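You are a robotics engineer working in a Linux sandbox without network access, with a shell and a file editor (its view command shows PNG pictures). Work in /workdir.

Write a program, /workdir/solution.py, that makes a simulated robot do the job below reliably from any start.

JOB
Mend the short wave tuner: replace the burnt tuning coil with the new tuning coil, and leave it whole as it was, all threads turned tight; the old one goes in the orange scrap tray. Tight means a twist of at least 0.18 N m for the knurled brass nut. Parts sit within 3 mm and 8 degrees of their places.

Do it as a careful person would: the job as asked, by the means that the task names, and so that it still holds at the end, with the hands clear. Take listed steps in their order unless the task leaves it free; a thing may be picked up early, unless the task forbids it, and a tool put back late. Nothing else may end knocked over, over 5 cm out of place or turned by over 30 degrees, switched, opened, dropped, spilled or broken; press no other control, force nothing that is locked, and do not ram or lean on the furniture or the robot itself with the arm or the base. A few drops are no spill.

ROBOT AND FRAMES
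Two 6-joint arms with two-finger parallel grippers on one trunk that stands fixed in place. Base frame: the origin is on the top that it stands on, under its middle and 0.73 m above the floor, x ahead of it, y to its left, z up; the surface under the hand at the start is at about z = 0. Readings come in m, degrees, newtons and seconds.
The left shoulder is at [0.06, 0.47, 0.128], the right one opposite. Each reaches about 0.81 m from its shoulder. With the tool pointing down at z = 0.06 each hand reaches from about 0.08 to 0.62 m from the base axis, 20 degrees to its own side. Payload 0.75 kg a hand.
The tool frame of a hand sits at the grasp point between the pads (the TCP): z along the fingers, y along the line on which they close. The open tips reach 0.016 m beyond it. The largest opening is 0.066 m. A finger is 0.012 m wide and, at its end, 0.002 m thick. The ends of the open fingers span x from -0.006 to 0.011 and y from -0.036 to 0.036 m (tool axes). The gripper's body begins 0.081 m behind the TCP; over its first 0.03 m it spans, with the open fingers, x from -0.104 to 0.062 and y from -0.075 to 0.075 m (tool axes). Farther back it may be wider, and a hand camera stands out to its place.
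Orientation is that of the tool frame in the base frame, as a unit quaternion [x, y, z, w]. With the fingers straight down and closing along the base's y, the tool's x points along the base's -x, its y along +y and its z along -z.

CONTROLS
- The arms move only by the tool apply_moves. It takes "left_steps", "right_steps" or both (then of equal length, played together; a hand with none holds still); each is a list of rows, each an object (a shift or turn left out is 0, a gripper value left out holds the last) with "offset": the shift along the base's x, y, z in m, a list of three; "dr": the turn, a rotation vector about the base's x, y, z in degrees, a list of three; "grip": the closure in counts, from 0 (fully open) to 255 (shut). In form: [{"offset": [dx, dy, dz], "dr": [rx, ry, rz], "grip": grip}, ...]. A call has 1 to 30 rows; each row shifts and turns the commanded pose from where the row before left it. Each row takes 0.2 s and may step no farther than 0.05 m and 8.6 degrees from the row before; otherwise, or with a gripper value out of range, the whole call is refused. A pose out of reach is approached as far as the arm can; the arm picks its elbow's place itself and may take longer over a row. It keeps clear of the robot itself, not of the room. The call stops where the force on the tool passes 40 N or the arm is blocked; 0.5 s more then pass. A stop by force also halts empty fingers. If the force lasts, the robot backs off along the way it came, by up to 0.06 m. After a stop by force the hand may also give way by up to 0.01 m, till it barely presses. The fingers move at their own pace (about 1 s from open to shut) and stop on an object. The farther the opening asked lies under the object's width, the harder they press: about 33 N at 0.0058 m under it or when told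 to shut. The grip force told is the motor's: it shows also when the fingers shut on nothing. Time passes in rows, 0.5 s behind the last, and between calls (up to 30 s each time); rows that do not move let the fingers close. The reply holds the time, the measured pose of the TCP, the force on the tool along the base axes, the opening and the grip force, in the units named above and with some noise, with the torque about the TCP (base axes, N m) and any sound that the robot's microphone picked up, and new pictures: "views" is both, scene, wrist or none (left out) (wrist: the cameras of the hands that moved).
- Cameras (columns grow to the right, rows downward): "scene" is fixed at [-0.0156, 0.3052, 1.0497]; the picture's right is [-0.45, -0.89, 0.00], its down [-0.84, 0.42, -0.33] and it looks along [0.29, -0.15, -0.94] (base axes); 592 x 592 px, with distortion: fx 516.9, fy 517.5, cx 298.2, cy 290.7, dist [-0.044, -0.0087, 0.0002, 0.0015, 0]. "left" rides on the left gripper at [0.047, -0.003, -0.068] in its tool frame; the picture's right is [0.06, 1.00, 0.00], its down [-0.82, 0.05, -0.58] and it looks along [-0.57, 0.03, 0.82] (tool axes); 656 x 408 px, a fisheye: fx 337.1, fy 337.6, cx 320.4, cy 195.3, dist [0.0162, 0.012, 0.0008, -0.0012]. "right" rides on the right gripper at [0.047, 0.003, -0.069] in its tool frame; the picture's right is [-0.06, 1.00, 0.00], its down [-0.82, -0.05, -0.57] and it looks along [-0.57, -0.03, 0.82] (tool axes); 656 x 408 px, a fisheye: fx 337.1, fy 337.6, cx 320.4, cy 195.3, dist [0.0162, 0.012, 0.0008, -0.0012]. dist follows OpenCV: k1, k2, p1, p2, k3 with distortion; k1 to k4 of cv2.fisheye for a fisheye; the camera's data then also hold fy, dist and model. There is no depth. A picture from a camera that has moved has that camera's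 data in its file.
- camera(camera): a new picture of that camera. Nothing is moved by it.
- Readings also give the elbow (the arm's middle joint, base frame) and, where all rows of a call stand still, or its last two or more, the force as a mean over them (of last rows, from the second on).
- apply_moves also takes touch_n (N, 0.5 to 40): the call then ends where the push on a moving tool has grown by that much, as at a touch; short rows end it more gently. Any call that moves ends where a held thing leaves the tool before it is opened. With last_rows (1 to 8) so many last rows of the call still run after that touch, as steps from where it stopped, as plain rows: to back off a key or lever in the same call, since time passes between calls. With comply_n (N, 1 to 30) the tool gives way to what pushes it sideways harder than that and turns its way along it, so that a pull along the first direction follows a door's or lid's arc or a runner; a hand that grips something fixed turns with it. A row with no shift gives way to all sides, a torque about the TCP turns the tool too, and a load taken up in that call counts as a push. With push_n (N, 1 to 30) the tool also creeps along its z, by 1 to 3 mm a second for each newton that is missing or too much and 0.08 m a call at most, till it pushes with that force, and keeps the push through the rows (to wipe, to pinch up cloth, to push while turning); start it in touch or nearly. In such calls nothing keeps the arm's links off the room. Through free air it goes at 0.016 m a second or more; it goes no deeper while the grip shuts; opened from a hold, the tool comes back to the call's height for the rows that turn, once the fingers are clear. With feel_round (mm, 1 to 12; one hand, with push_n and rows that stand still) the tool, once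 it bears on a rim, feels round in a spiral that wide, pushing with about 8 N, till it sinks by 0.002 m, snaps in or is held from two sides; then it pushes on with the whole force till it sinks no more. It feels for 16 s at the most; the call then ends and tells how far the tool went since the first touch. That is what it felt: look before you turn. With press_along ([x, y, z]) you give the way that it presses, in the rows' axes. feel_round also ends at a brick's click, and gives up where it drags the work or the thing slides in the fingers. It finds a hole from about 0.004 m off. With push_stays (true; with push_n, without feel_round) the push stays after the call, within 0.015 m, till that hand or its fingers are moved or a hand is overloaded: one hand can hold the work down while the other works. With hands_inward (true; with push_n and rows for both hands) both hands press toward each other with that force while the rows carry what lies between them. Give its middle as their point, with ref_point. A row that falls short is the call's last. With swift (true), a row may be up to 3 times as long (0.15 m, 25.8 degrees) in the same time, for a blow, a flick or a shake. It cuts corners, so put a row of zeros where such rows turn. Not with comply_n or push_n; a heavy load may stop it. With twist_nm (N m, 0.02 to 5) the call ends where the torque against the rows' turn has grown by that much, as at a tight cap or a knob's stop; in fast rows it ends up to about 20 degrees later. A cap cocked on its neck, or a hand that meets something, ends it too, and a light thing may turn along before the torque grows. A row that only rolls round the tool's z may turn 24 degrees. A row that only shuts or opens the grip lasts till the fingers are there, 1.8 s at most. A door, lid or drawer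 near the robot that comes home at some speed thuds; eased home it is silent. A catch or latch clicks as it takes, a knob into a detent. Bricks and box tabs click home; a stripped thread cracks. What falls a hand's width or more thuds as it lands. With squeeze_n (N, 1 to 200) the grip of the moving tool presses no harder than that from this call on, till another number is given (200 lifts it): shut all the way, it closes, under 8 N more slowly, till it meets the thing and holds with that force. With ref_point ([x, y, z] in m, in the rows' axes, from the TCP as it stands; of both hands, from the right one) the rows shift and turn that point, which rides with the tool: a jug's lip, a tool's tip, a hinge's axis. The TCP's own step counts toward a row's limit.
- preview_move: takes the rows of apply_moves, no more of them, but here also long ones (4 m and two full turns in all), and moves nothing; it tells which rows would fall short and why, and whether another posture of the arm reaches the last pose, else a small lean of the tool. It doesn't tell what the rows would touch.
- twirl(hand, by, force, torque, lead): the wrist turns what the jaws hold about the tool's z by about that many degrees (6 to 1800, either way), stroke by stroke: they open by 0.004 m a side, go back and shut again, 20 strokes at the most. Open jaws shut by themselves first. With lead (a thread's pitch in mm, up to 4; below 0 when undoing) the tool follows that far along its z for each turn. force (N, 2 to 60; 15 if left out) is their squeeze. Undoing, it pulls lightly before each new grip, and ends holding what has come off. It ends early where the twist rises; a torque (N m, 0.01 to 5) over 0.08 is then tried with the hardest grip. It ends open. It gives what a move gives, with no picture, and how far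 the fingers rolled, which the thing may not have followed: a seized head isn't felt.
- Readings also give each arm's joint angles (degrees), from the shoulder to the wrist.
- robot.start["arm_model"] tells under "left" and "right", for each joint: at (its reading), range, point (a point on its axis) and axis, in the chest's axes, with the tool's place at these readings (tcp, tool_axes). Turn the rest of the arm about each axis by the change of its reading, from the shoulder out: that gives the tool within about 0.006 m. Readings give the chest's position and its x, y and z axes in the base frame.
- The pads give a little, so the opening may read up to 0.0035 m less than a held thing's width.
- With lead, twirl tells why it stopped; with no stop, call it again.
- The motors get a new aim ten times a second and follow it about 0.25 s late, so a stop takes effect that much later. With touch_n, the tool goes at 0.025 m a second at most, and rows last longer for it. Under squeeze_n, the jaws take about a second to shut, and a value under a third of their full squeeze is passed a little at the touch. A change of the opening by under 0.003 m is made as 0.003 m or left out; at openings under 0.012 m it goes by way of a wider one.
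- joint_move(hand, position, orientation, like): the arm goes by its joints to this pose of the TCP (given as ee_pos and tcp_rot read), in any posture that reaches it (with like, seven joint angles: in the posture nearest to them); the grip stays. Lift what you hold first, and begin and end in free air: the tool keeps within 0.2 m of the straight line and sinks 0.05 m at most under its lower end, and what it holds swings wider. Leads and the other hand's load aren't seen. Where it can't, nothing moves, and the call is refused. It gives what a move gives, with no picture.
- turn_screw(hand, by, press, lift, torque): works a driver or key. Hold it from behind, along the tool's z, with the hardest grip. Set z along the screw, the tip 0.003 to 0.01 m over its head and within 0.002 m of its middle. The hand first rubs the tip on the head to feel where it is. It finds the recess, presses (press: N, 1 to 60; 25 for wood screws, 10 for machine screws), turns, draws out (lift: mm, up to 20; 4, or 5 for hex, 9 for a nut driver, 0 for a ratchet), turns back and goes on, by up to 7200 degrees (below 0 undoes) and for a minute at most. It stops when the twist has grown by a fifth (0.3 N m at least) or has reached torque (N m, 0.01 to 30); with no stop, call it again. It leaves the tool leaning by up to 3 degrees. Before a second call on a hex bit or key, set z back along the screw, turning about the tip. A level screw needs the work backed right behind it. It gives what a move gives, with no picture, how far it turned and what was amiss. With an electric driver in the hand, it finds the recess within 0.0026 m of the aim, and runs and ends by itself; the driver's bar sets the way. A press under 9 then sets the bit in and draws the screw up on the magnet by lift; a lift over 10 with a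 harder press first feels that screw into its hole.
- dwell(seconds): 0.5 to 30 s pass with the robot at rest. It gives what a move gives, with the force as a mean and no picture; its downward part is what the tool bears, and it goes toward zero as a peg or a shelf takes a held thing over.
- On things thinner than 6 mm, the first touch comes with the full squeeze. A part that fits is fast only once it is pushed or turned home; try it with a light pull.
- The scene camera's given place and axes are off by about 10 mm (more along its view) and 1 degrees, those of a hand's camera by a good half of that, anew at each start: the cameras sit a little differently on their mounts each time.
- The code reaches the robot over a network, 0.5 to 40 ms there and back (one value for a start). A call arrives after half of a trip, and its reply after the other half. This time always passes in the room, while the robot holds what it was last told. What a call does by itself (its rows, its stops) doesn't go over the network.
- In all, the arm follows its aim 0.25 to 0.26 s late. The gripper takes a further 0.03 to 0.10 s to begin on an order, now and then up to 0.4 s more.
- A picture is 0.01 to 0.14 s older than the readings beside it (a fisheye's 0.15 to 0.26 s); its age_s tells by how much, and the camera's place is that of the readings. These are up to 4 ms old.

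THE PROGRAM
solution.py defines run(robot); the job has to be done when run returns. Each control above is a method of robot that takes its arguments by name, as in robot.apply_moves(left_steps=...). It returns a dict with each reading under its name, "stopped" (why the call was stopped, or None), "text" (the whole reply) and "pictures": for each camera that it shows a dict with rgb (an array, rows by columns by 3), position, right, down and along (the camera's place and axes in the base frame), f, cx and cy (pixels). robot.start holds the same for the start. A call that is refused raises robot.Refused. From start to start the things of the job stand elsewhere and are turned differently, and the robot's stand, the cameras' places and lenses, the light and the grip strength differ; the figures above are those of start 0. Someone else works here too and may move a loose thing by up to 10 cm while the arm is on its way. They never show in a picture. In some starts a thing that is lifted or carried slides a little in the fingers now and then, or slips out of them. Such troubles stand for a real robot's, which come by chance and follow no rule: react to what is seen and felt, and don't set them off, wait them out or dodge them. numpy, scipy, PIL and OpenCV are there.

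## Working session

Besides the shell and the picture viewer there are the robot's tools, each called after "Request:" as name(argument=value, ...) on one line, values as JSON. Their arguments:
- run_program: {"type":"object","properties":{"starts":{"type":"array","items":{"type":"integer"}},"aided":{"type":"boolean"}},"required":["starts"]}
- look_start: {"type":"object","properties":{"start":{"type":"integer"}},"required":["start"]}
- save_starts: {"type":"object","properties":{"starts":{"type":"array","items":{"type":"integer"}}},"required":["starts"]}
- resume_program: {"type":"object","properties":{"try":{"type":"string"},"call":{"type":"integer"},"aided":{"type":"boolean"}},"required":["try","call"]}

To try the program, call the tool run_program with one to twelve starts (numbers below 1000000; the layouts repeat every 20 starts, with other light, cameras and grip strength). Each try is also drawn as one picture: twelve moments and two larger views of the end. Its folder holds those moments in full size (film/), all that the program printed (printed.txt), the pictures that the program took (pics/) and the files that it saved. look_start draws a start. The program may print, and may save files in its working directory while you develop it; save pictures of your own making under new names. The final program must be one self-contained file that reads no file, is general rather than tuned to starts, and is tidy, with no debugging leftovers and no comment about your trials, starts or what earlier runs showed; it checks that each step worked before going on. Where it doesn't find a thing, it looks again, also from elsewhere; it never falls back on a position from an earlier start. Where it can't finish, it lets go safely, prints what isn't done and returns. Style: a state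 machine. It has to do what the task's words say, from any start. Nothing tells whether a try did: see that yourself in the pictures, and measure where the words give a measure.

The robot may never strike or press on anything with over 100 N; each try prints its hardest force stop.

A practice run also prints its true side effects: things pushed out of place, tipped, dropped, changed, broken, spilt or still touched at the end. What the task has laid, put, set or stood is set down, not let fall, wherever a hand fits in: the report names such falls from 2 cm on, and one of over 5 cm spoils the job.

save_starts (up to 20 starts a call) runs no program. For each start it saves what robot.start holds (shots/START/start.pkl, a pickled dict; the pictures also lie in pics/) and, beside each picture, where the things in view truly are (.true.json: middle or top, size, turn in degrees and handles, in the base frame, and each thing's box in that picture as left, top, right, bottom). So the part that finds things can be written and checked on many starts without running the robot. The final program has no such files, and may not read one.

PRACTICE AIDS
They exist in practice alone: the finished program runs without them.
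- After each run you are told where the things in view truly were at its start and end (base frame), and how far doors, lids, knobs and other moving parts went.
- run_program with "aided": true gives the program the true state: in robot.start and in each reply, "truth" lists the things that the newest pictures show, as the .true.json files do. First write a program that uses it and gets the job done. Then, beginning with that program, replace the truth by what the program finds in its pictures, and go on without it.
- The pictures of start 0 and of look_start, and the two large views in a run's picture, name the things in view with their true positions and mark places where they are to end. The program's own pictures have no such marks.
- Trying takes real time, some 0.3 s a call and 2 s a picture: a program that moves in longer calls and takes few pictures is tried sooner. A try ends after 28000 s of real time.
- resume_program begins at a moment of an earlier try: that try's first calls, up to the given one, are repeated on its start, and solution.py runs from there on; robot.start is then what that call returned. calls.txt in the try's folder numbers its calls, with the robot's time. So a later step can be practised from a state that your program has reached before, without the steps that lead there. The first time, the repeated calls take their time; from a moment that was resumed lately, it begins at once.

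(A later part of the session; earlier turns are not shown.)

```bash
cd /workdir; ls; wc -l dev/p*.py
```

```text
dev
pics
runs
shots
solution.py
start0
   119 dev/p1_geometry.py
   315 dev/p2_arm.py
   274 dev/p3_vision.py
   329 dev/p4_things.py
   105 dev/p5_survey.py
    92 dev/p6_room.py
   246 dev/p7_bench.py
   357 dev/p8_hands.py
   355 dev/p9_job.py
    13 dev/plot.py
  2205 total
```

```bash
cd /workdir/dev; cat p1_geometry.py p2_arm.py
```

```text
"""Mend the short wave tuner: change its burnt tuning coil for the new one.

The hand cameras measure everything against the tuner itself, which also tells
how far each arm truly is from its readings.  A state machine then takes off
the nut, the can and the burnt coil, and puts on the new coil, the can and the
nut.  Lengths are in metres, angles in radians unless a name says otherwise.
"""
from collections import namedtuple
from functools import partial
from itertools import islice, product

import cv2
import numpy as np
from scipy.linalg import block_diag
from scipy.ndimage import gaussian_filter1d
from scipy.spatial.distance import cdist
from scipy.spatial.transform import Rotation

MM = 0.001
DEG = np.pi / 180
X, Y, Z = np.eye(3)


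class Trouble(Exception):
    """A step did not work out."""


# ---------------------------------------------------------------- geometry

def turn(vector):
    return cv2.Rodrigues(np.asarray(vector, float))[0]


def turn_of(matrix):
    return Rotation.from_matrix(matrix).as_rotvec()


def norm(v):
    return np.linalg.norm(v, axis=-1)


def unit(v):
    return v / np.maximum(norm(v), 1e-12)[..., None]


def cross(a, b):
    return a[..., [1, 2, 0]] * b[..., [2, 0, 1]] - a[..., [2, 0, 1]] * b[..., [1, 2, 0]]


def heading(v):
    return np.arctan2(v[1], v[0])


def level(angle):
    return np.array([np.cos(angle), np.sin(angle), 0.0])


def wrap(angle, period=2 * np.pi):
    return (angle + period / 2) % period - period / 2


def swing(a, b):
    """The shortest turn that takes direction a to direction b."""
    axis = cross(a, b)
    return turn(unit(axis) * np.arctan2(norm(axis), a @ b))


class Pose:
    """A place and a turn; pose @ other chains poses or carries points."""

    def __init__(self, p=(0, 0, 0), R=np.eye(3)):
        self.p, self.R = np.array(p, float), R

    def __matmul__(self, other):
        if isinstance(other, Pose):
            return Pose(self.p + self.R @ other.p, self.R @ other.R)
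        return np.asarray(other) @ self.R.T + self.p

    def __add__(self, shift):
        return Pose(self.p + shift, self.R)

    def __sub__(self, shift):
        return Pose(self.p - shift, self.R)

    def change_from(self, other):
        return np.r_[self.p - other.p, turn_of(self.R @ other.R.T)]

    def moved(self, change):
        return Pose(self.p + change[:3], turn(change[3:]) @ self.R)

    def inv(self):
        return Pose(-self.R.T @ self.p, self.R.T)

    @property
    def axis(self):
        return self.R[:, 2]


def upright(p, yaw=0.0):
    return Pose(p, turn(Z * yaw))


def pointing(p, yaw, lean=0.0):
    """A tool pose, fingers down, whose camera looks to `yaw`; `lean` lifts the tips that way."""
    return Pose(p, turn(Z * yaw) @ turn(-Y * lean) @ np.diag([-1.0, 1.0, -1.0]))


def lever(arm):
    """How a small shift and turn about one point read at another point, `arm` away."""
    matrix = np.eye(6)
    matrix[:3, 3:] = cross(np.eye(3), arm).T
    return matrix


def spread(shift, angle):
    """Covariance of a pose from its standard deviations."""
    return np.diag(np.r_[np.broadcast_to(shift, 3), np.broadcast_to(angle, 3)] ** 2)


# ---------------------------------------------------------------- the arms

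JOINTS = [0, 1, 3, 4, 5, 6]
SHOULDER, WRIST, ALL_JOINTS = 1, [3, 4, 5], [0, 1, 2, 3, 4, 5]
OPENING, LIGHT_PUSH, LIGHT_PULL = 0.066, 4.5, 7.0
STIFFNESS = np.array([43.0, 265.0, 227.0, 10.0, 37.0, 10.4])
FRICTION_BAND = np.array([0.27, 0.6, 0.39, 0.15, 0.15, 0.35]) * DEG
# Joint zeros, shift of the arm's foot, give of shoulder and elbow, camera shift and turn.
ERROR_SIZES = np.r_[np.array([1.2, 1.0, 1.2, 3.0, 2.0, 3.0]) * DEG, [4 * MM] * 3, [0.005] * 2,
                    4 * MM, 4 * MM, 7 * MM, [0.4 * DEG] * 3]


class Arm:
    """Kinematics of one arm, with the errors of its readings as far as they are known.

    `q` holds the joint readings and `aim` the commanded joints.  They differ by
    the arm's droop and by a slack that friction keeps within `band` of `bias`.
    """

    def __init__(self, name, start):
        model, chest = start["arm_model"][name], np.array(start["chest position"])
        self.name = name
        self.zero = np.array(model["at"])[JOINTS] * DEG
        self.limits = np.array(model["range"])[JOINTS] * DEG
        self.points = np.array(model["point"])[JOINTS] + chest
        self.axes = unit(np.array(model["axis"])[JOINTS])
        self.tcp = Pose(model["tcp"] + chest, Rotation.from_matrix(np.transpose(model["tool_axes"])).as_matrix())
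        self.shoulder = self.points[1]
        self.side = np.sign(self.shoulder[1])
        self.clockwise = np.sign(self.axes[5] @ self.tcp.axis)
        self.errors = np.zeros(len(ERROR_SIZES))
        self.bias, self.band = np.zeros(6), FRICTION_BAND.copy()
        self.held, self.knows_aim = None, True
        self.read(start)
        self.given_mount = self.chain(self.q)[0].inv() @ camera_pose(start["pictures"][name])
        self.aim = self.q + self.droop(self.q)
        aimed, _, axes = self.chain(self.aim)
        off_plumb = pointing(aimed.p, 0.0).change_from(aimed)[3:]
        if norm(off_plumb) < 2 * DEG:
            self.aim += self.band * (np.linalg.pinv(axes.T * self.band) @ off_plumb)

    @property
    def rolled(self):
        return self.clockwise * self.q[5]

    def spans(self, part):
        return abs(self.width - 2 * part.radius + 1 * MM) < 4 * MM

    def check_hold(self):
        if self.held and not self.spans(self.held.part):
            raise Trouble(f"the {self.held.part.name} has left the fingers")

    def read(self, reply):
        key = self.name + "_"
        pose = Pose(reply[key + "ee_pos"], Rotation.from_quat(reply[key + "tcp_rot"]).as_matrix())
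        coarse = np.array(reply[key + "joint angles"])[JOINTS] * DEG
        at, joints, axes = self.chain(coarse)
        weights = np.r_[[1 / (0.1 * MM)] * 3, [1 / (0.05 * DEG)] * 3]
        rows = self.jacobian(at.p, joints, axes) * weights[:, None]
        self.q = coarse + np.linalg.solve(rows.T @ rows + np.eye(6) / (0.04 * DEG) ** 2,
                                          rows.T @ (weights * pose.change_from(at)))
        self.width = reply[key + "gripper_width"]
        wrench, by_shoulder = np.r_[reply[key + "wrist_force"], reply[key + "ft_torque"]], rows[:, SHOULDER] / weights
        self.upthrust = wrench @ by_shoulder / by_shoulder[2]
        self.twist = -wrench[3:] @ pose.axis

    def chain(self, q):
        """The tool's pose as read at joint angles q, with each joint's place and axis."""
        R, t, joints, axes = np.eye(3), np.zeros(3), [], []
        for point, axis, angle in zip(self.points, self.axes, q - self.zero):
            joints.append(R @ point + t)
            axes.append(R @ axis)
            R = R @ turn(axis * angle)
            t = joints[-1] - R @ point
        return Pose(t, R) @ self.tcp, np.array(joints), np.array(axes)

    @staticmethod
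    def jacobian(point, joints, axes):
        return np.vstack([cross(axes, point - joints).T, axes.T])

    def true_chain(self, q):
        angles = q + self.errors[:6]
        angles[1:3] += self.errors[9:11] * (q - self.zero)[1:3]
        pose, joints, axes = self.chain(angles)
        return pose + self.errors[6:9], joints + self.errors[6:9], axes

    @property
    def tool(self):
        return self.true_chain(self.q)[0]

    @property
    def mount(self):
        return self.given_mount.moved(self.errors[11:])

    @property
    def slack(self):
        return self.aim - self.q - self.droop(self.q) - self.bias

    def droop(self, q):
        """How far the command has to lead the joints to carry the arm's own weight."""
        tool, joints, axes = self.chain(q)
        torques = np.zeros(6)
        for count, point, weight in ((2, joints[2], 8.2), (3, joints[4], 6.5), (6, tool @ (-0.1 * Z), 1.2)):
            torques[:count] += weight * cross(axes, point - joints)[:count, 2]
        return torques / STIFFNESS

    def strain(self, force, point=np.zeros(3)):
        """How far the command has to lead the joints for the tool's `point` to exert `force`."""
        tool, joints, axes = self.chain(self.q)
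        return self.jacobian(tool @ point, joints, axes)[:3].T @ force / STIFFNESS

    def learn(self, way):
        """Takes the friction's bias and band from the end of a free move, in which the joints last went `way`."""
        surprise = np.clip(self.slack - way * self.band, -0.6 * DEG, 0.6 * DEG) * np.abs(way)
        self.bias = self.bias + 0.35 * surprise
        self.band = np.clip(self.band + 0.15 * way * surprise, 0.5 * FRICTION_BAND, 2.5 * FRICTION_BAND)

    def sensitivity(self, q, point):
        """How each error moves a pose at `point` that rides with the camera."""
        tool, joints, axes = self.true_chain(q)
        by_joint = self.jacobian(point, joints, axes)
        by_mount = lever(point - tool @ self.mount.p) @ np.kron(np.eye(2), tool.R)
        return np.hstack([by_joint, np.eye(6)[:, :3], (by_joint * (q - self.zero))[:, 1:3], by_mount])

    def solve(self, pose, seed, chain=None):
        """Joint readings near `seed` that truly put the tool at `pose`, or None."""
        q = seed.copy()
        for _ in range(15):
            at, joints, axes = (chain or self.true_chain)(q)
            miss = pose.change_from(at)
            if np.abs(miss).max() < 2e-5:
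                return q
            rows = self.jacobian(at.p, joints, axes)
            step = np.linalg.solve(rows.T @ rows + 1e-5 * np.eye(6), rows.T @ miss)
            q += step * min(1, 0.5 / np.abs(step).max())
        return None

    def posture(self, pose):
        """Joint readings for `pose` with the elbow up and a positive wrist bend, or None."""
        wrist = pose @ (self.tcp.inv() @ self.points[4])
        if norm(wrist - self.shoulder) > norm(np.diff(self.points[[1, 2, 4]], axis=0)).sum() - 2 * MM:
            return None
        swung = wrap(heading(wrist - self.shoulder) - heading(self.points[4] - self.shoulder))
        q = np.array([self.zero[0] + swung * self.axes[0, 2], 0, 90 * DEG, 0, 90 * DEG, 0])
        for _ in range(5):
            _, joints, axes = self.true_chain(q)
            step = np.linalg.lstsq(self.jacobian(joints[4], joints, axes)[:3, :3], wrist - joints[4], rcond=None)[0]
            q[:3] += step * min(1, 0.6 / max(np.abs(step).max(), 1e-9))
        at, _, axes = self.true_chain(q)
        q[3] = np.arctan2(cross(at.axis, pose.axis) @ axes[3], at.axis @ pose.axis)
        q[4] = np.arccos(np.clip(axes[3] @ pose.axis, -1, 1))
        at, _, axes = self.true_chain(q)
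        q[5] = turn_of(swing(pose.axis, at.axis) @ pose.R @ at.R.T) @ axes[5]
        q = self.solve(pose, q)
        if q is not None:
            q[[3, 5]] = wrap(q[[3, 5]])
        return q

    def postures(self, poses):
        """Postures for a row of nearby poses, up to the first that is out of reach."""
        found = [self.posture(poses[0])]
        for pose in poses[1:]:
            if self.ease(found[-1]) > 0:
                found.append(self.solve(pose, found[-1]))
        return found

    def ease(self, q):
        """How far posture q is from joint limits, a stretched or folded elbow and a straight wrist."""
        if q is None:
            return -np.inf
        return min((q - self.limits[:, 0]).min(), (self.limits[:, 1] - q).min(),
                   (q[2] - 12 * DEG) / 2, 153 * DEG - q[2], q[4] - 10 * DEG, 130 * DEG - abs(q[3]))

    def line(self, goal, q):
        """Postures along the straight line from posture q to the true pose `goal`, or None."""
        here = self.true_chain(q)[0]
        change = goal.change_from(here)
        count = int(max(norm(change[:3]) / 0.012, norm(change[3:]) / (5 * DEG))) + 1
        path = []
        for k in range(1, count + 1):
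            q = self.solve(here.moved(change * k / count), q)
            if q is None or (q < self.limits[:, 0]).any() or (q > self.limits[:, 1]).any():
                return None
            path.append(q)
        return path


class Robot:
    """The robot's calls, with moves in true places and the joints' friction allowed for."""

    def __init__(self, link):
        self.link = link
        self.left, self.right = Arm("left", link.start), Arm("right", link.start)
        self.arms = (self.left, self.right)
        self.at_rest, self.heard = True, ""

    def other(self, arm):
        return self.right if arm is self.left else self.left

    def call(self, name, **arguments):
        reply = getattr(self.link, name)(**arguments)
        if "left_ee_pos" in reply:
            for arm in self.arms:
                arm.read(reply)
        self.at_rest, self.heard = name in ("dwell", "camera"), str(reply.get("heard"))
        return reply

    def picture(self, arm):
        if not self.at_rest:
            self.call("dwell", seconds=0.6)
        arm.check_hold()
        return self.call("camera", camera=arm.name)["pictures"][arm.name]

    def grip(self, arm, width, squeeze=200):
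        counts = int(round(255 * (1 - np.clip(width / OPENING, 0, 1))))
        self.call("apply_moves", **{arm.name + "_steps": [{"grip": counts}]}, squeeze_n=squeeze)

    def command(self, arm, aims):
        """Plays one row for each commanded posture; tells whether all of them ran."""
        poses = [arm.chain(q)[0] for q in [arm.aim] + list(aims)]
        rows = [b.change_from(a) for a, b in zip(poses, poses[1:])]
        steps = [{"offset": row[:3].tolist(), "dr": (row[3:] / DEG).tolist()} for row in rows]
        replies = (self.call("apply_moves", **{arm.name + "_steps": steps[first:first + 30]})
                   for first in range(0, len(steps), 30))
        done = not any(reply["stopped"] or "out of reach" in reply["text"] for reply in replies)
        arm.aim = aims[-1] if done else arm.q + 0.7 * arm.droop(arm.q)
        arm.knows_aim &= done
        arm.check_hold()
        return done

    def reset_aim(self, arm):
        """Makes the commanded pose exactly what it is taken to be, which a stop leaves in doubt."""
        pose, arm.knows_aim = arm.chain(arm.aim)[0], True
        self.call("joint_move", hand=arm.name, position=pose.p.tolist(), like=np.insert(arm.aim / DEG, 2, 0).tolist(),
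                  orientation=Rotation.from_matrix(pose.R).as_quat().tolist())

    def shift_aim(self, arm, change, rows):
        return self.command(arm, np.linspace(arm.aim, arm.aim + change, rows + 1)[1:])

    def follow(self, arm, path, pace=0.03, free=True):
        """Goes through the postures of `path`, at about `pace` metres a row."""
        slack, aims = arm.slack, [arm.aim]
        for last, q in zip([arm.q] + list(path), path):
            way = np.sign(q - last) * (np.abs(q - last) > 0.02 * DEG)
            slack = np.where(way, way * arm.band, np.clip(slack, -arm.band / 2, arm.band / 2))
            aims.append(q + arm.droop(q) + arm.bias + slack)
        aims = np.array(aims)
        poses = [arm.chain(q)[0] for q in aims]
        changes = np.array([b.change_from(a) for a, b in zip(poses, poses[1:])])
        costs = np.max([norm(changes[:, :3]) / pace, norm(changes[:, 3:]) / min(7 * DEG, 5 * pace),
                        np.abs(np.diff(aims, axis=0)).max(1) / (7 * DEG)], axis=0)
        marks = np.r_[0, np.cumsum(costs + 1e-9)]
        speeds = np.r_[0.5, np.ones(int(np.ceil(marks[-1]))), 0.4]
        stops = np.cumsum(speeds) / speeds.sum() * marks[-1]
        done = self.command(arm, np.transpose([np.interp(stops, marks, column) for column in aims.T]))
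        if done and free:
            arm.learn(way)
        return done

    def go(self, arm, goal, pace=0.02, free=True):
        path = arm.line(goal, arm.q)
        if path is None or not self.follow(arm, path, pace, free):
            raise Trouble(f"the {arm.name} hand did not get where it had to go")

    def settle(self, arm, goal, across, height, angle, point=np.zeros(3)):
        """Corrects the pose at the tool's `point`, by the light wrist joints where they suffice.

        The joints stick and slip, so the tolerances are widened as the attempts go on.
        """
        tolerance = np.array([across, across, height, angle, angle, angle])
        for leeway in np.r_[np.ones(3), np.linspace(1, 3, 10)]:
            tool, joints, axes = arm.true_chain(arm.q)
            miss = np.r_[goal @ point - tool @ point, goal.change_from(tool)[3:]] / tolerance
            if max(norm(miss[:2]), np.abs(miss[2:]).max()) < leeway:
                return
            rows = arm.jacobian(tool @ point, joints, axes) / tolerance[:, None]
            for chosen in (WRIST, [0] + WRIST, [0, 2] + WRIST, ALL_JOINTS):
                step = np.zeros(6)
                step[chosen] = np.linalg.lstsq(rows[:, chosen], miss, rcond=None)[0]
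                if np.abs(miss - rows @ step).max() < 0.75:
                    break
            self.follow(arm, [arm.q + step])

    def exert(self, arm, force, point=np.zeros(3), rows=4):
        """Leans the command so that the tool, where it is, exerts about `force`."""
        strain = arm.strain(force, point)
        friction = arm.band * np.clip(strain / (0.3 * arm.band), -1, 1)
        return self.shift_aim(arm, strain + friction - arm.slack, rows)

    def feel(self, arm, rise, point=np.zeros(3)):
        """Lightly raises or lowers the tool's `point`; tells whether nothing held it back.

        Only the shoulder moves, so that no sticking joint can send the point astray.
        """
        way, goal, moved = np.sign(rise), (arm.tool @ point)[2] + rise, np.inf
        for _ in range(8 + int(abs(rise) / (2 * MM))):
            tool, joints, axes = arm.true_chain(arm.q)
            left = way * (goal - (tool @ point)[2])
            rate = way * arm.jacobian(tool @ point, joints, axes)[2, SHOULDER]
            lead = np.sign(rate) * arm.slack[SHOULDER] - arm.band[SHOULDER]
            if left < 0.7 * MM:
                return True
            if moved < 1 * MM and not -LIGHT_PULL < arm.upthrust < LIGHT_PUSH and way * arm.upthrust < 0:
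                break
            step = min(left + 0.5 * MM, 2 * MM) / rate + np.sign(rate) * max(0, -lead) * 0.7
            if not self.shift_aim(arm, np.eye(6)[SHOULDER] * step, 3):
                break
            moved = norm(arm.tool @ point - tool @ point)
        return False

    def roll(self, arm, angle, step=20 * DEG):
        """Turns the tool clockwise about its own axis, by the last joint alone."""
        return self.shift_aim(arm, np.eye(6)[5] * arm.clockwise * angle, int(abs(angle) / step) + 1)
```

```bash
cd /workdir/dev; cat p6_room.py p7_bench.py
```

```text
# ---------------------------------------------------------------- free space

# Spheres (x, y, z, radius) that cover a finger, y counted from its pad, and the rest of a hand.
FINGER_SPHERES = np.array([[1, 1.5, 14, 3], [6, 1.5, 14, 3], [-1, 3, 6, 4], [6, 3, 6, 4], [-3, 4, -3, 5], [7, 4, -3, 5],
                           [-8, 8, -18, 9], [9, 8, -18, 9], [-12, 15, -42, 15], [15, 15, -42, 15],
                           [0, 20, -68, 22]]) * MM
HAND_SPHERES = np.array([[0, -58, -95, 23], [0, -29, -95, 24], [0, 0, -95, 24], [0, 29, -95, 24], [0, 58, -95, 23],
                         [51, 0, -75, 18], [32, 0, -100, 20], [-58, 0, -120, 27], [-88, 8, -120, 27],
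                         [-88, -8, -120, 27], [0, 0, -135, 40], [0, 0, -200, 40]]) * MM

Box = namedtuple("Box", "pose low high")
Cylinder = namedtuple("Cylinder", "pose radius low high")


def distance(solid, points):
    """How far the points are outside a box or cylinder; negative inside."""
    local = (points - solid.pose.p) @ solid.pose.R
    if isinstance(solid, Box):
        beyond = np.maximum(solid.low - local, local - solid.high)
    else:
        beyond = np.stack([norm(local[:, :2]) - solid.radius,
                           np.maximum(solid.low - local[:, 2], local[:, 2] - solid.high)], 1)
    return norm(np.maximum(beyond, 0)) + np.minimum(beyond.max(1), 0)


def finger_spheres(width):
    finger = FINGER_SPHERES + [0, width / 2, 0, 0]
    return np.vstack([finger, finger * [1, -1, 1, 1]])


def hand_spheres(arm):
    """Spheres that cover the hand as it is now, and what it holds."""
    load = arm.held.part.surface(arm.held.grasp.inv()) if arm.held else np.zeros((0, 3))
    return np.vstack([finger_spheres(arm.width), HAND_SPHERES, np.c_[load, np.zeros(len(load))]])


def cloud(arm, postures, spheres):
    """The hand's spheres and the forearm's, in the base frame, at all the postures."""
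    rows = []
    for q in postures:
        tool, joints, _ = arm.true_chain(q)
        rows += [np.c_[tool @ spheres[:, :3], spheres[:, 3]], np.c_[np.linspace(joints[4], joints[2], 6)[1:], [0.04] * 5]]
    return np.vstack(rows)


def hand_cloud(arm, poses, width):
    return cloud(arm, arm.postures(poses), np.vstack([finger_spheres(width), HAND_SPHERES]))


def cloud_gap(one, other):
    return (cdist(one[:, :3], other[:, :3]) - one[:, 3:] - other[:, 3]).min()


def clearance(arm, postures, spheres, solids, other=None):
    """The least gap, over the postures, between the arm and the solids or the other arm."""
    swept = cloud(arm, postures, spheres)
    gaps = [(distance(solid, swept[:, :3]) - swept[:, 3]).min() for solid in solids]
    if other is not None:
        gaps.append(cloud_gap(swept, cloud(other, [other.q], hand_spheres(other))) - 0.012)
    return min(gaps)


def route(arm, goal, solids, other, margin=0.015):
    """Postures that lead to posture `goal` over all solids, lifted no higher than needed; or None."""
    spheres = hand_spheres(arm)
    ends = clearance(arm, [arm.q, goal], spheres, solids, other)
    lift = np.array([0, -1, 0, 0, 0.7, 0]) * DEG
    for first, second in sorted(product((0, 5, 11, 19, 30), repeat=2), key=sum):
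        corners = [arm.q, arm.q + first * lift, goal + second * lift, goal]
        path = [q for a, b in zip(corners, corners[1:]) if (a != b).any()
                for q in np.linspace(a, b, 2 + int(np.abs((b - a) * [2, 2, 1.5, 1, 1, 0.5]).max() / (4 * DEG)))[1:]]
        path = np.clip(path or [goal], *arm.limits.T)
        if clearance(arm, path, spheres, solids, other) >= min(margin, ends - 1 * MM):
            return list(path)
    return None


def strain_of(arm, poses, width, solids):
    """How awkward a row of nearby tool poses is for the arm; infinite if it is impossible."""
    if poses[0].axis[2] > -0.42:
        return np.inf
    postures = arm.postures(poses)
    ease = min(arm.ease(q) for q in postures)
    if ease < 1 * DEG:
        return np.inf
    finger_gap, hand_gap = (clearance(arm, postures, spheres, solids) for spheres in (finger_spheres(width), HAND_SPHERES))
    if finger_gap < 0.7 * MM or hand_gap < 4 * MM:
        return np.inf
    lacks = np.maximum([(14 * DEG - ease) / (8 * DEG), (20 * MM - hand_gap) / (12 * MM), (3 * MM - finger_gap) / (2 * MM)], 0)
    return lacks @ lacks + 0.3 * (postures[0][5] / np.pi) ** 2 + 0.15 * postures[0][3] ** 2


# ---------------------------------------------------------------- the bench

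Hold = namedtuple("Hold", "part grasp")


def load_pose(arm):
    return arm.tool @ arm.held.grasp.inv()


def convincing(found):
    return found.found >= 28 and found.share > 0.5


def plausible(found):
    return found.found >= 22 and found.share > (0.3 if found.found >= 50 else 0.4)


def likelier(expected, other):
    """The fit at the expected place, unless the other is clearly better."""
    return other if other.share > expected.share + 0.1 and other.found > expected.found else expected


def right_way_round(view, part, outline, found, doubt):
    """The fit as it is, unless the part's two ends show clearly that it is the other way round."""
    flipped = part.flipped(found.pose)
    other = fit(view, outline, flipped, doubt, view.reach(flipped.p, spread(2 * MM, 0)))
    return other if merit(other) > 1.12 * merit(found) else found


class Bench:
    """What is known of the things on the board, and how pictures keep it up to date."""

    def __init__(self, robot):
        self.survey = Survey(robot)
        self.on_rod = {part: part.home for part in (BURNT, CAN, NUT)}
        self.places, self.gains = {}, {}
        self.robot_posts = [Cylinder(Pose(), 0.08, 0, 1)] + [Cylinder(Pose(arm.shoulder), 0.08, -1, 0.03) for arm in robot.arms]
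        self.board = np.array([[np.inf, np.inf], [-np.inf, -np.inf]])

    @property
    def tuner(self):
        return self.survey.tuner

    def pose_of(self, thing):
        return self.tuner + Z * self.on_rod[thing] if thing in self.on_rod else self.places.get(thing)

    def floor(self, places):
        """The height of the board, or of the bench in front of it."""
        return BOARD_TOP * (places[..., 0] > self.board[0, 0])

    def is_on_rod(self, pose):
        return norm((pose.p - self.tuner.p)[:2]) < 9 * MM and pose.axis[2] > 0.9

    def is_home(self, part, within=1.5 * MM):
        return abs(self.on_rod.get(part, np.inf) - part.home) < within

    def is_in_tray(self, part):
        if part not in self.places or TRAY not in self.places:
            return False
        middle = self.places[TRAY].inv() @ part.middle(self.places[part])
        return bool(((middle > TRAY.low) & (middle < TRAY.high))[:2].all())

    def is_parked(self, part):
        return part in self.places and norm((self.tuner.inv() @ part.middle(self.places[part]))[:2] - PARKING[part]).min() < 0.02

    def forget(self, thing):
        self.on_rod.pop(thing, None)
        self.places.pop(thing, None)

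    def note(self, thing, pose):
        self.forget(thing)
        if isinstance(thing, Part) and self.is_on_rod(pose):
            self.on_rod[thing] = max(pose.p[2], thing.home)
        elif isinstance(thing, Part):
            self.places[thing] = pose + Z * max(0, self.floor(thing.middle(pose)) - thing.surface(pose)[:, 2].min())
        else:
            self.places[thing] = upright(pose.p * [1, 1, 0], heading(pose.R[:, 0]))

    def tuner_solids(self, without):
        """The tuner with all that is on its rod."""
        return ([TUNER.solid(self.tuner), Box(self.tuner, *CAPACITOR), Cylinder(self.tuner, ROD_RADIUS, 0, ROD_TOP)]
                + [part.solid(self.pose_of(part)) for part in self.on_rod if part is not without])

    def solids(self, without=None):
        """All that a hand must not touch; the things behind the board count as a stepped wall."""
        near, far = min(self.board[0, 0], 0.25), np.clip(self.board[1, 0], 0.45, 0.8)
        solids = [Box(Pose(), -np.ones(3), np.array([1, 1, 0])),
                  Box(Pose(X * near), np.array([-3 * MM, -1, -1]), np.array([1, 1, BOARD_TOP])), *self.robot_posts,
                  Box(Pose(X * far), np.array([0, -1, 0]), np.array([1, 1, 0.15])),
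                  Box(Pose(X * far), np.array([0.07, -1, 0]), np.array([1, 1, 0.28]))]
        if self.survey.knows_tuner:
            solids += self.tuner_solids(without)
        for thing, pose in self.places.items():
            if thing is TRAY:
                for low, high in zip(TRAY.low + [[0, 0, 0], [0, 0, 0], [0, 0, 0], [0.096, 0, 0], [0, 0.126, 0]],
                                     TRAY.high - [[0, 0, 0.026], [0.096, 0, 0], [0, 0.126, 0], [0, 0, 0], [0, 0, 0]]):
                    solids.append(Box(pose, low, high))
            elif thing is not without:
                solids.append(thing.solid(pose))
        return solids

    def tuner_outline(self, eye):
        edges, top = TUNER.outline(eye), max([0.07, *self.on_rod.values()])
        if top < ROD_TOP - 6 * MM:
            return edges + rod_outline(eye, top + 2 * MM)
        if self.is_home(CAN):
            edges.append(ring(CAN.radius, CAN.home, pale_edge))
        if self.is_home(NUT, 0.7 * MM):
            edges.append(half_ring(eye, NUT.radius, NUT.home, ends(is_brass), False, 40))
        return edges

    def view(self, picture, arm):
        view = View(picture, arm, self.gains.get(arm))
        self.gains[arm] = view.gain
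        self.survey.drift(view)
        if arm not in self.survey.known_mounts and arm.width > OPENING - 4 * MM:
            self.survey.see_fingers(view)
        return view

    def see_tuner(self, view):
        """Looks for the tuner where it was, then allows for a nudge, then searches the view."""
        survey = self.survey
        if survey.knows_tuner:
            if survey.see_tuner(view, self.tuner_outline):
                return True
            survey.loosen(6 * MM, 3 * DEG)
            if survey.see_tuner(view, self.tuner_outline):
                return True
        return survey.find_tuner(view, self.tuner_outline)

    def see_board(self, view):
        mask = (is_board(cv2.blur(view.image, (5, 5))) & (view.hidden == 0)).astype(np.uint8)
        count, labels, stats, _ = cv2.connectedComponentsWithStats(cv2.erode(mask, np.ones((3, 3), np.uint8)))
        if count > 1 and stats[1:, 4].max() > 12000:
            pixels = np.argwhere(labels == 1 + stats[1:, 4].argmax())[::11, ::-1].astype(float)
            points = view.at_height(pixels, BOARD_TOP)
            near = points[norm(points - view.pose.p) < 1.8 * view.pose.p[2], :2]
            if len(near) > 100:
                low, high = np.percentile(near, [0.3, 99.7], axis=0)
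                self.board = np.array([np.minimum(self.board[0], low), np.maximum(self.board[1], high)])

    def see_hold(self, view):
        """Measures how the held part sits between the fingers, in which it may have slid or swung."""
        part, grasp = view.arm.held
        grip = grasp.inv() @ (-Z * part.grip_depth)
        to_base = np.kron(np.eye(2), view.tool.R) @ lever(grasp.inv().p - grip)
        doubt = to_base @ spread(np.array([2, 0.7, 2]) * MM, np.array([0.8, 4, 0.8]) * DEG) @ to_base.T
        found = as_before = fit(view, part.held_outline, load_pose(view.arm), doubt, 12)
        if found.share < 0.7:
            guesses = [view.tool @ Pose(grip, turn(Y * angle)) @ Pose(-grip) @ grasp.inv()
                       for angle in np.arange(-56, 57, 8) * DEG]
            shifts = grid(view.tool.R[:, 0] * 2.5 * MM, view.tool.axis * 2.5 * MM, int(part.length / (8 * MM)) + 2)
            found = likelier(found, best_fit(view, part.held_outline, guesses, shifts, 2.5 * MM, doubt))
        found = right_way_round(view, part, part.held_outline, found, doubt)
        if convincing(found):
            view.arm.held = Hold(part, found.pose.inv() @ view.tool)
        view.cover(part.surface(load_pose(view.arm)))
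        return convincing(found) or plausible(as_before)

    def fit_on_rod(self, view, part):
        doubt = self.survey.doubt(view, self.pose_of(part).p) + spread([0.4 * MM, 0.4 * MM, 3 * MM], 1 * DEG)
        heights = np.arange(part.home, ROD_TOP + part.mouth + 2 * MM, 2 * MM)
        return best_fit(view, part.outline, [self.tuner + Z * z for z in heights], np.zeros((1, 3)), 2 * MM, doubt)

    def fit_in_place(self, view, thing):
        pose = self.places[thing]
        found = fit(view, thing.outline, pose, thing.doubt, view.reach(pose.p, spread(2 * MM, 0)))
        return found if found.share > 0.7 else likelier(found, search(view, thing, thing.outline, [pose], thing.doubt))

    def could_show(self, view, thing, pose):
        """Whether a thing could be at `pose`, clear of the tuner, and would be in plain sight there."""
        if not self.may_be_at(thing, pose.p):
            return False
        if isinstance(thing, Block):
            return True
        if self.is_on_rod(pose):
            return pose.p[2] > thing.home - 6 * MM
        if view.shows(view.project(thing.surface(pose))).mean() < 0.75:
            return False
        inner = min(thing.radius, thing.length / 2)
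        core = pose @ np.linspace(-Z * inner, Z * (inner - thing.length), 4)
        sight = np.linspace(thing.middle(pose), view.pose.p, 80)
        return all(distance(solid, core).min() > inner - 6 * MM and distance(solid, sight).min() > 3 * MM
                   for solid in self.tuner_solids(thing))

    def see(self, view, thing):
        """The thing's pose as this view shows it, at its known place or else within a push of it; or None."""
        found = (self.fit_on_rod(view, thing) if thing in self.on_rod
                 else self.fit_in_place(view, thing) if thing in self.places else NO_FIT)
        if not convincing(found):
            other = search(view, thing, thing.outline, list(self.guesses(view, thing)), thing.doubt,
                           lambda pose: self.could_show(view, thing, pose))
            if convincing(other) and merit(other) > (27 if thing is CAN else 20):
                found = likelier(found, other)
        if found.found and isinstance(thing, Part) and not self.is_on_rod(found.pose):
            found = right_way_round(view, thing, thing.outline, found, thing.doubt)
        if not plausible(found):
            return None
        self.note(thing, found.pose)
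        return self.places.get(thing, found.pose)

    def refresh(self, view, without=None):
        """Looks again at the loose things whose places are in the view."""
        for thing, pose in list(self.places.items()):
            if thing is not without and norm(pose.p - view.pose.p) < 0.4 and view.shows(view.project(pose.p), thing is not TRAY):
                self.see(view, thing)

    def guesses(self, view, thing):
        """Poses on the board, on the tuner's deck, on the can and on the rod that would suit the view."""
        ledges = []
        if isinstance(thing, Part):
            yield from (self.tuner + Z * z for z in np.arange(thing.home, ROD_TOP + thing.mouth + 2 * MM, 5 * MM))
            ledges.append((TUNER.solid(self.tuner), DECK))
        if thing is NUT and CAN in self.on_rod:
            ledges.append((CAN.solid(self.pose_of(CAN)), self.on_rod[CAN]))
        for pixel in [pixel for pixel in patches(view, thing) if self.may_be_at(thing, view.at_height(pixel, 0.04))][:12]:
            yield from thing.rests(view, pixel, self.floor(view.at_height(pixel, 2 * BOARD_TOP)))
            for solid, top in ledges:
                yield from (pose for pose in thing.rests(view, pixel, top)
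                            if distance(solid, thing.middle(pose)[None] * [1, 1, 0] + Z * top)[0] < 5 * MM)

    def may_be_at(self, thing, place):
        known = self.pose_of(thing)
        if known is not None and norm((place - known.p)[:2]) > 0.16:
            return False
        return bool(((place[:2] > self.board[0] - [0.27, 0.15]) & (place[:2] < self.board[1] + [-0.01, 0.15])).all())

    def free_spots(self, part, spots):
        """Those of the spots round the tuner that are level and have room for the part."""
        spots = self.tuner @ np.c_[spots, np.zeros(len(spots))]
        spots[:, 2] = self.floor(spots)
        room = max(part.radius, part.length / 2)
        on_board = ((spots[:, :2] > self.board[0] + room) & (spots[:, :2] < self.board[1] - room)).all(1)
        before_board = (spots[:, 0] < self.board[0, 0] - room - 0.01) & (norm(spots) > 0.195)
        gaps = np.min([distance(solid, spots + Z * 8 * MM) for solid in self.solids(part)[2:]], axis=0)
        return spots[(on_board | before_board) & (gaps > room + 0.018)]


# Places to put parts aside, in the tuner's frame.  The nut goes on the bench, as the board gives under the work.
PARKING = {NUT: [(-0.185, -0.08), (-0.185, 0.08), (-0.185, -0.14), (-0.185, 0.14), (-0.185, -0.21), (-0.185, 0.21),
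                 (-0.22, -0.15), (-0.22, 0.15), (-0.105, 0.06), (-0.105, -0.06)],
           CAN: [(-0.1, -0.125), (-0.1, 0.19), (-0.105, -0.09), (-0.105, 0.16), (-0.105, -0.19), (0.115, -0.10), (0.12, 0.06)]}
SPARE_ROOM = [(-0.06, 0.22), (-0.03, -0.115), (0.0, 0.2), (0.04, -0.115), (-0.08, 0.3), (-0.1, -0.125), (0.08, 0.22),
              (0.0, 0.36), (0.11, -0.14), (0.09, 0.32), (-0.11, 0.12)]
```

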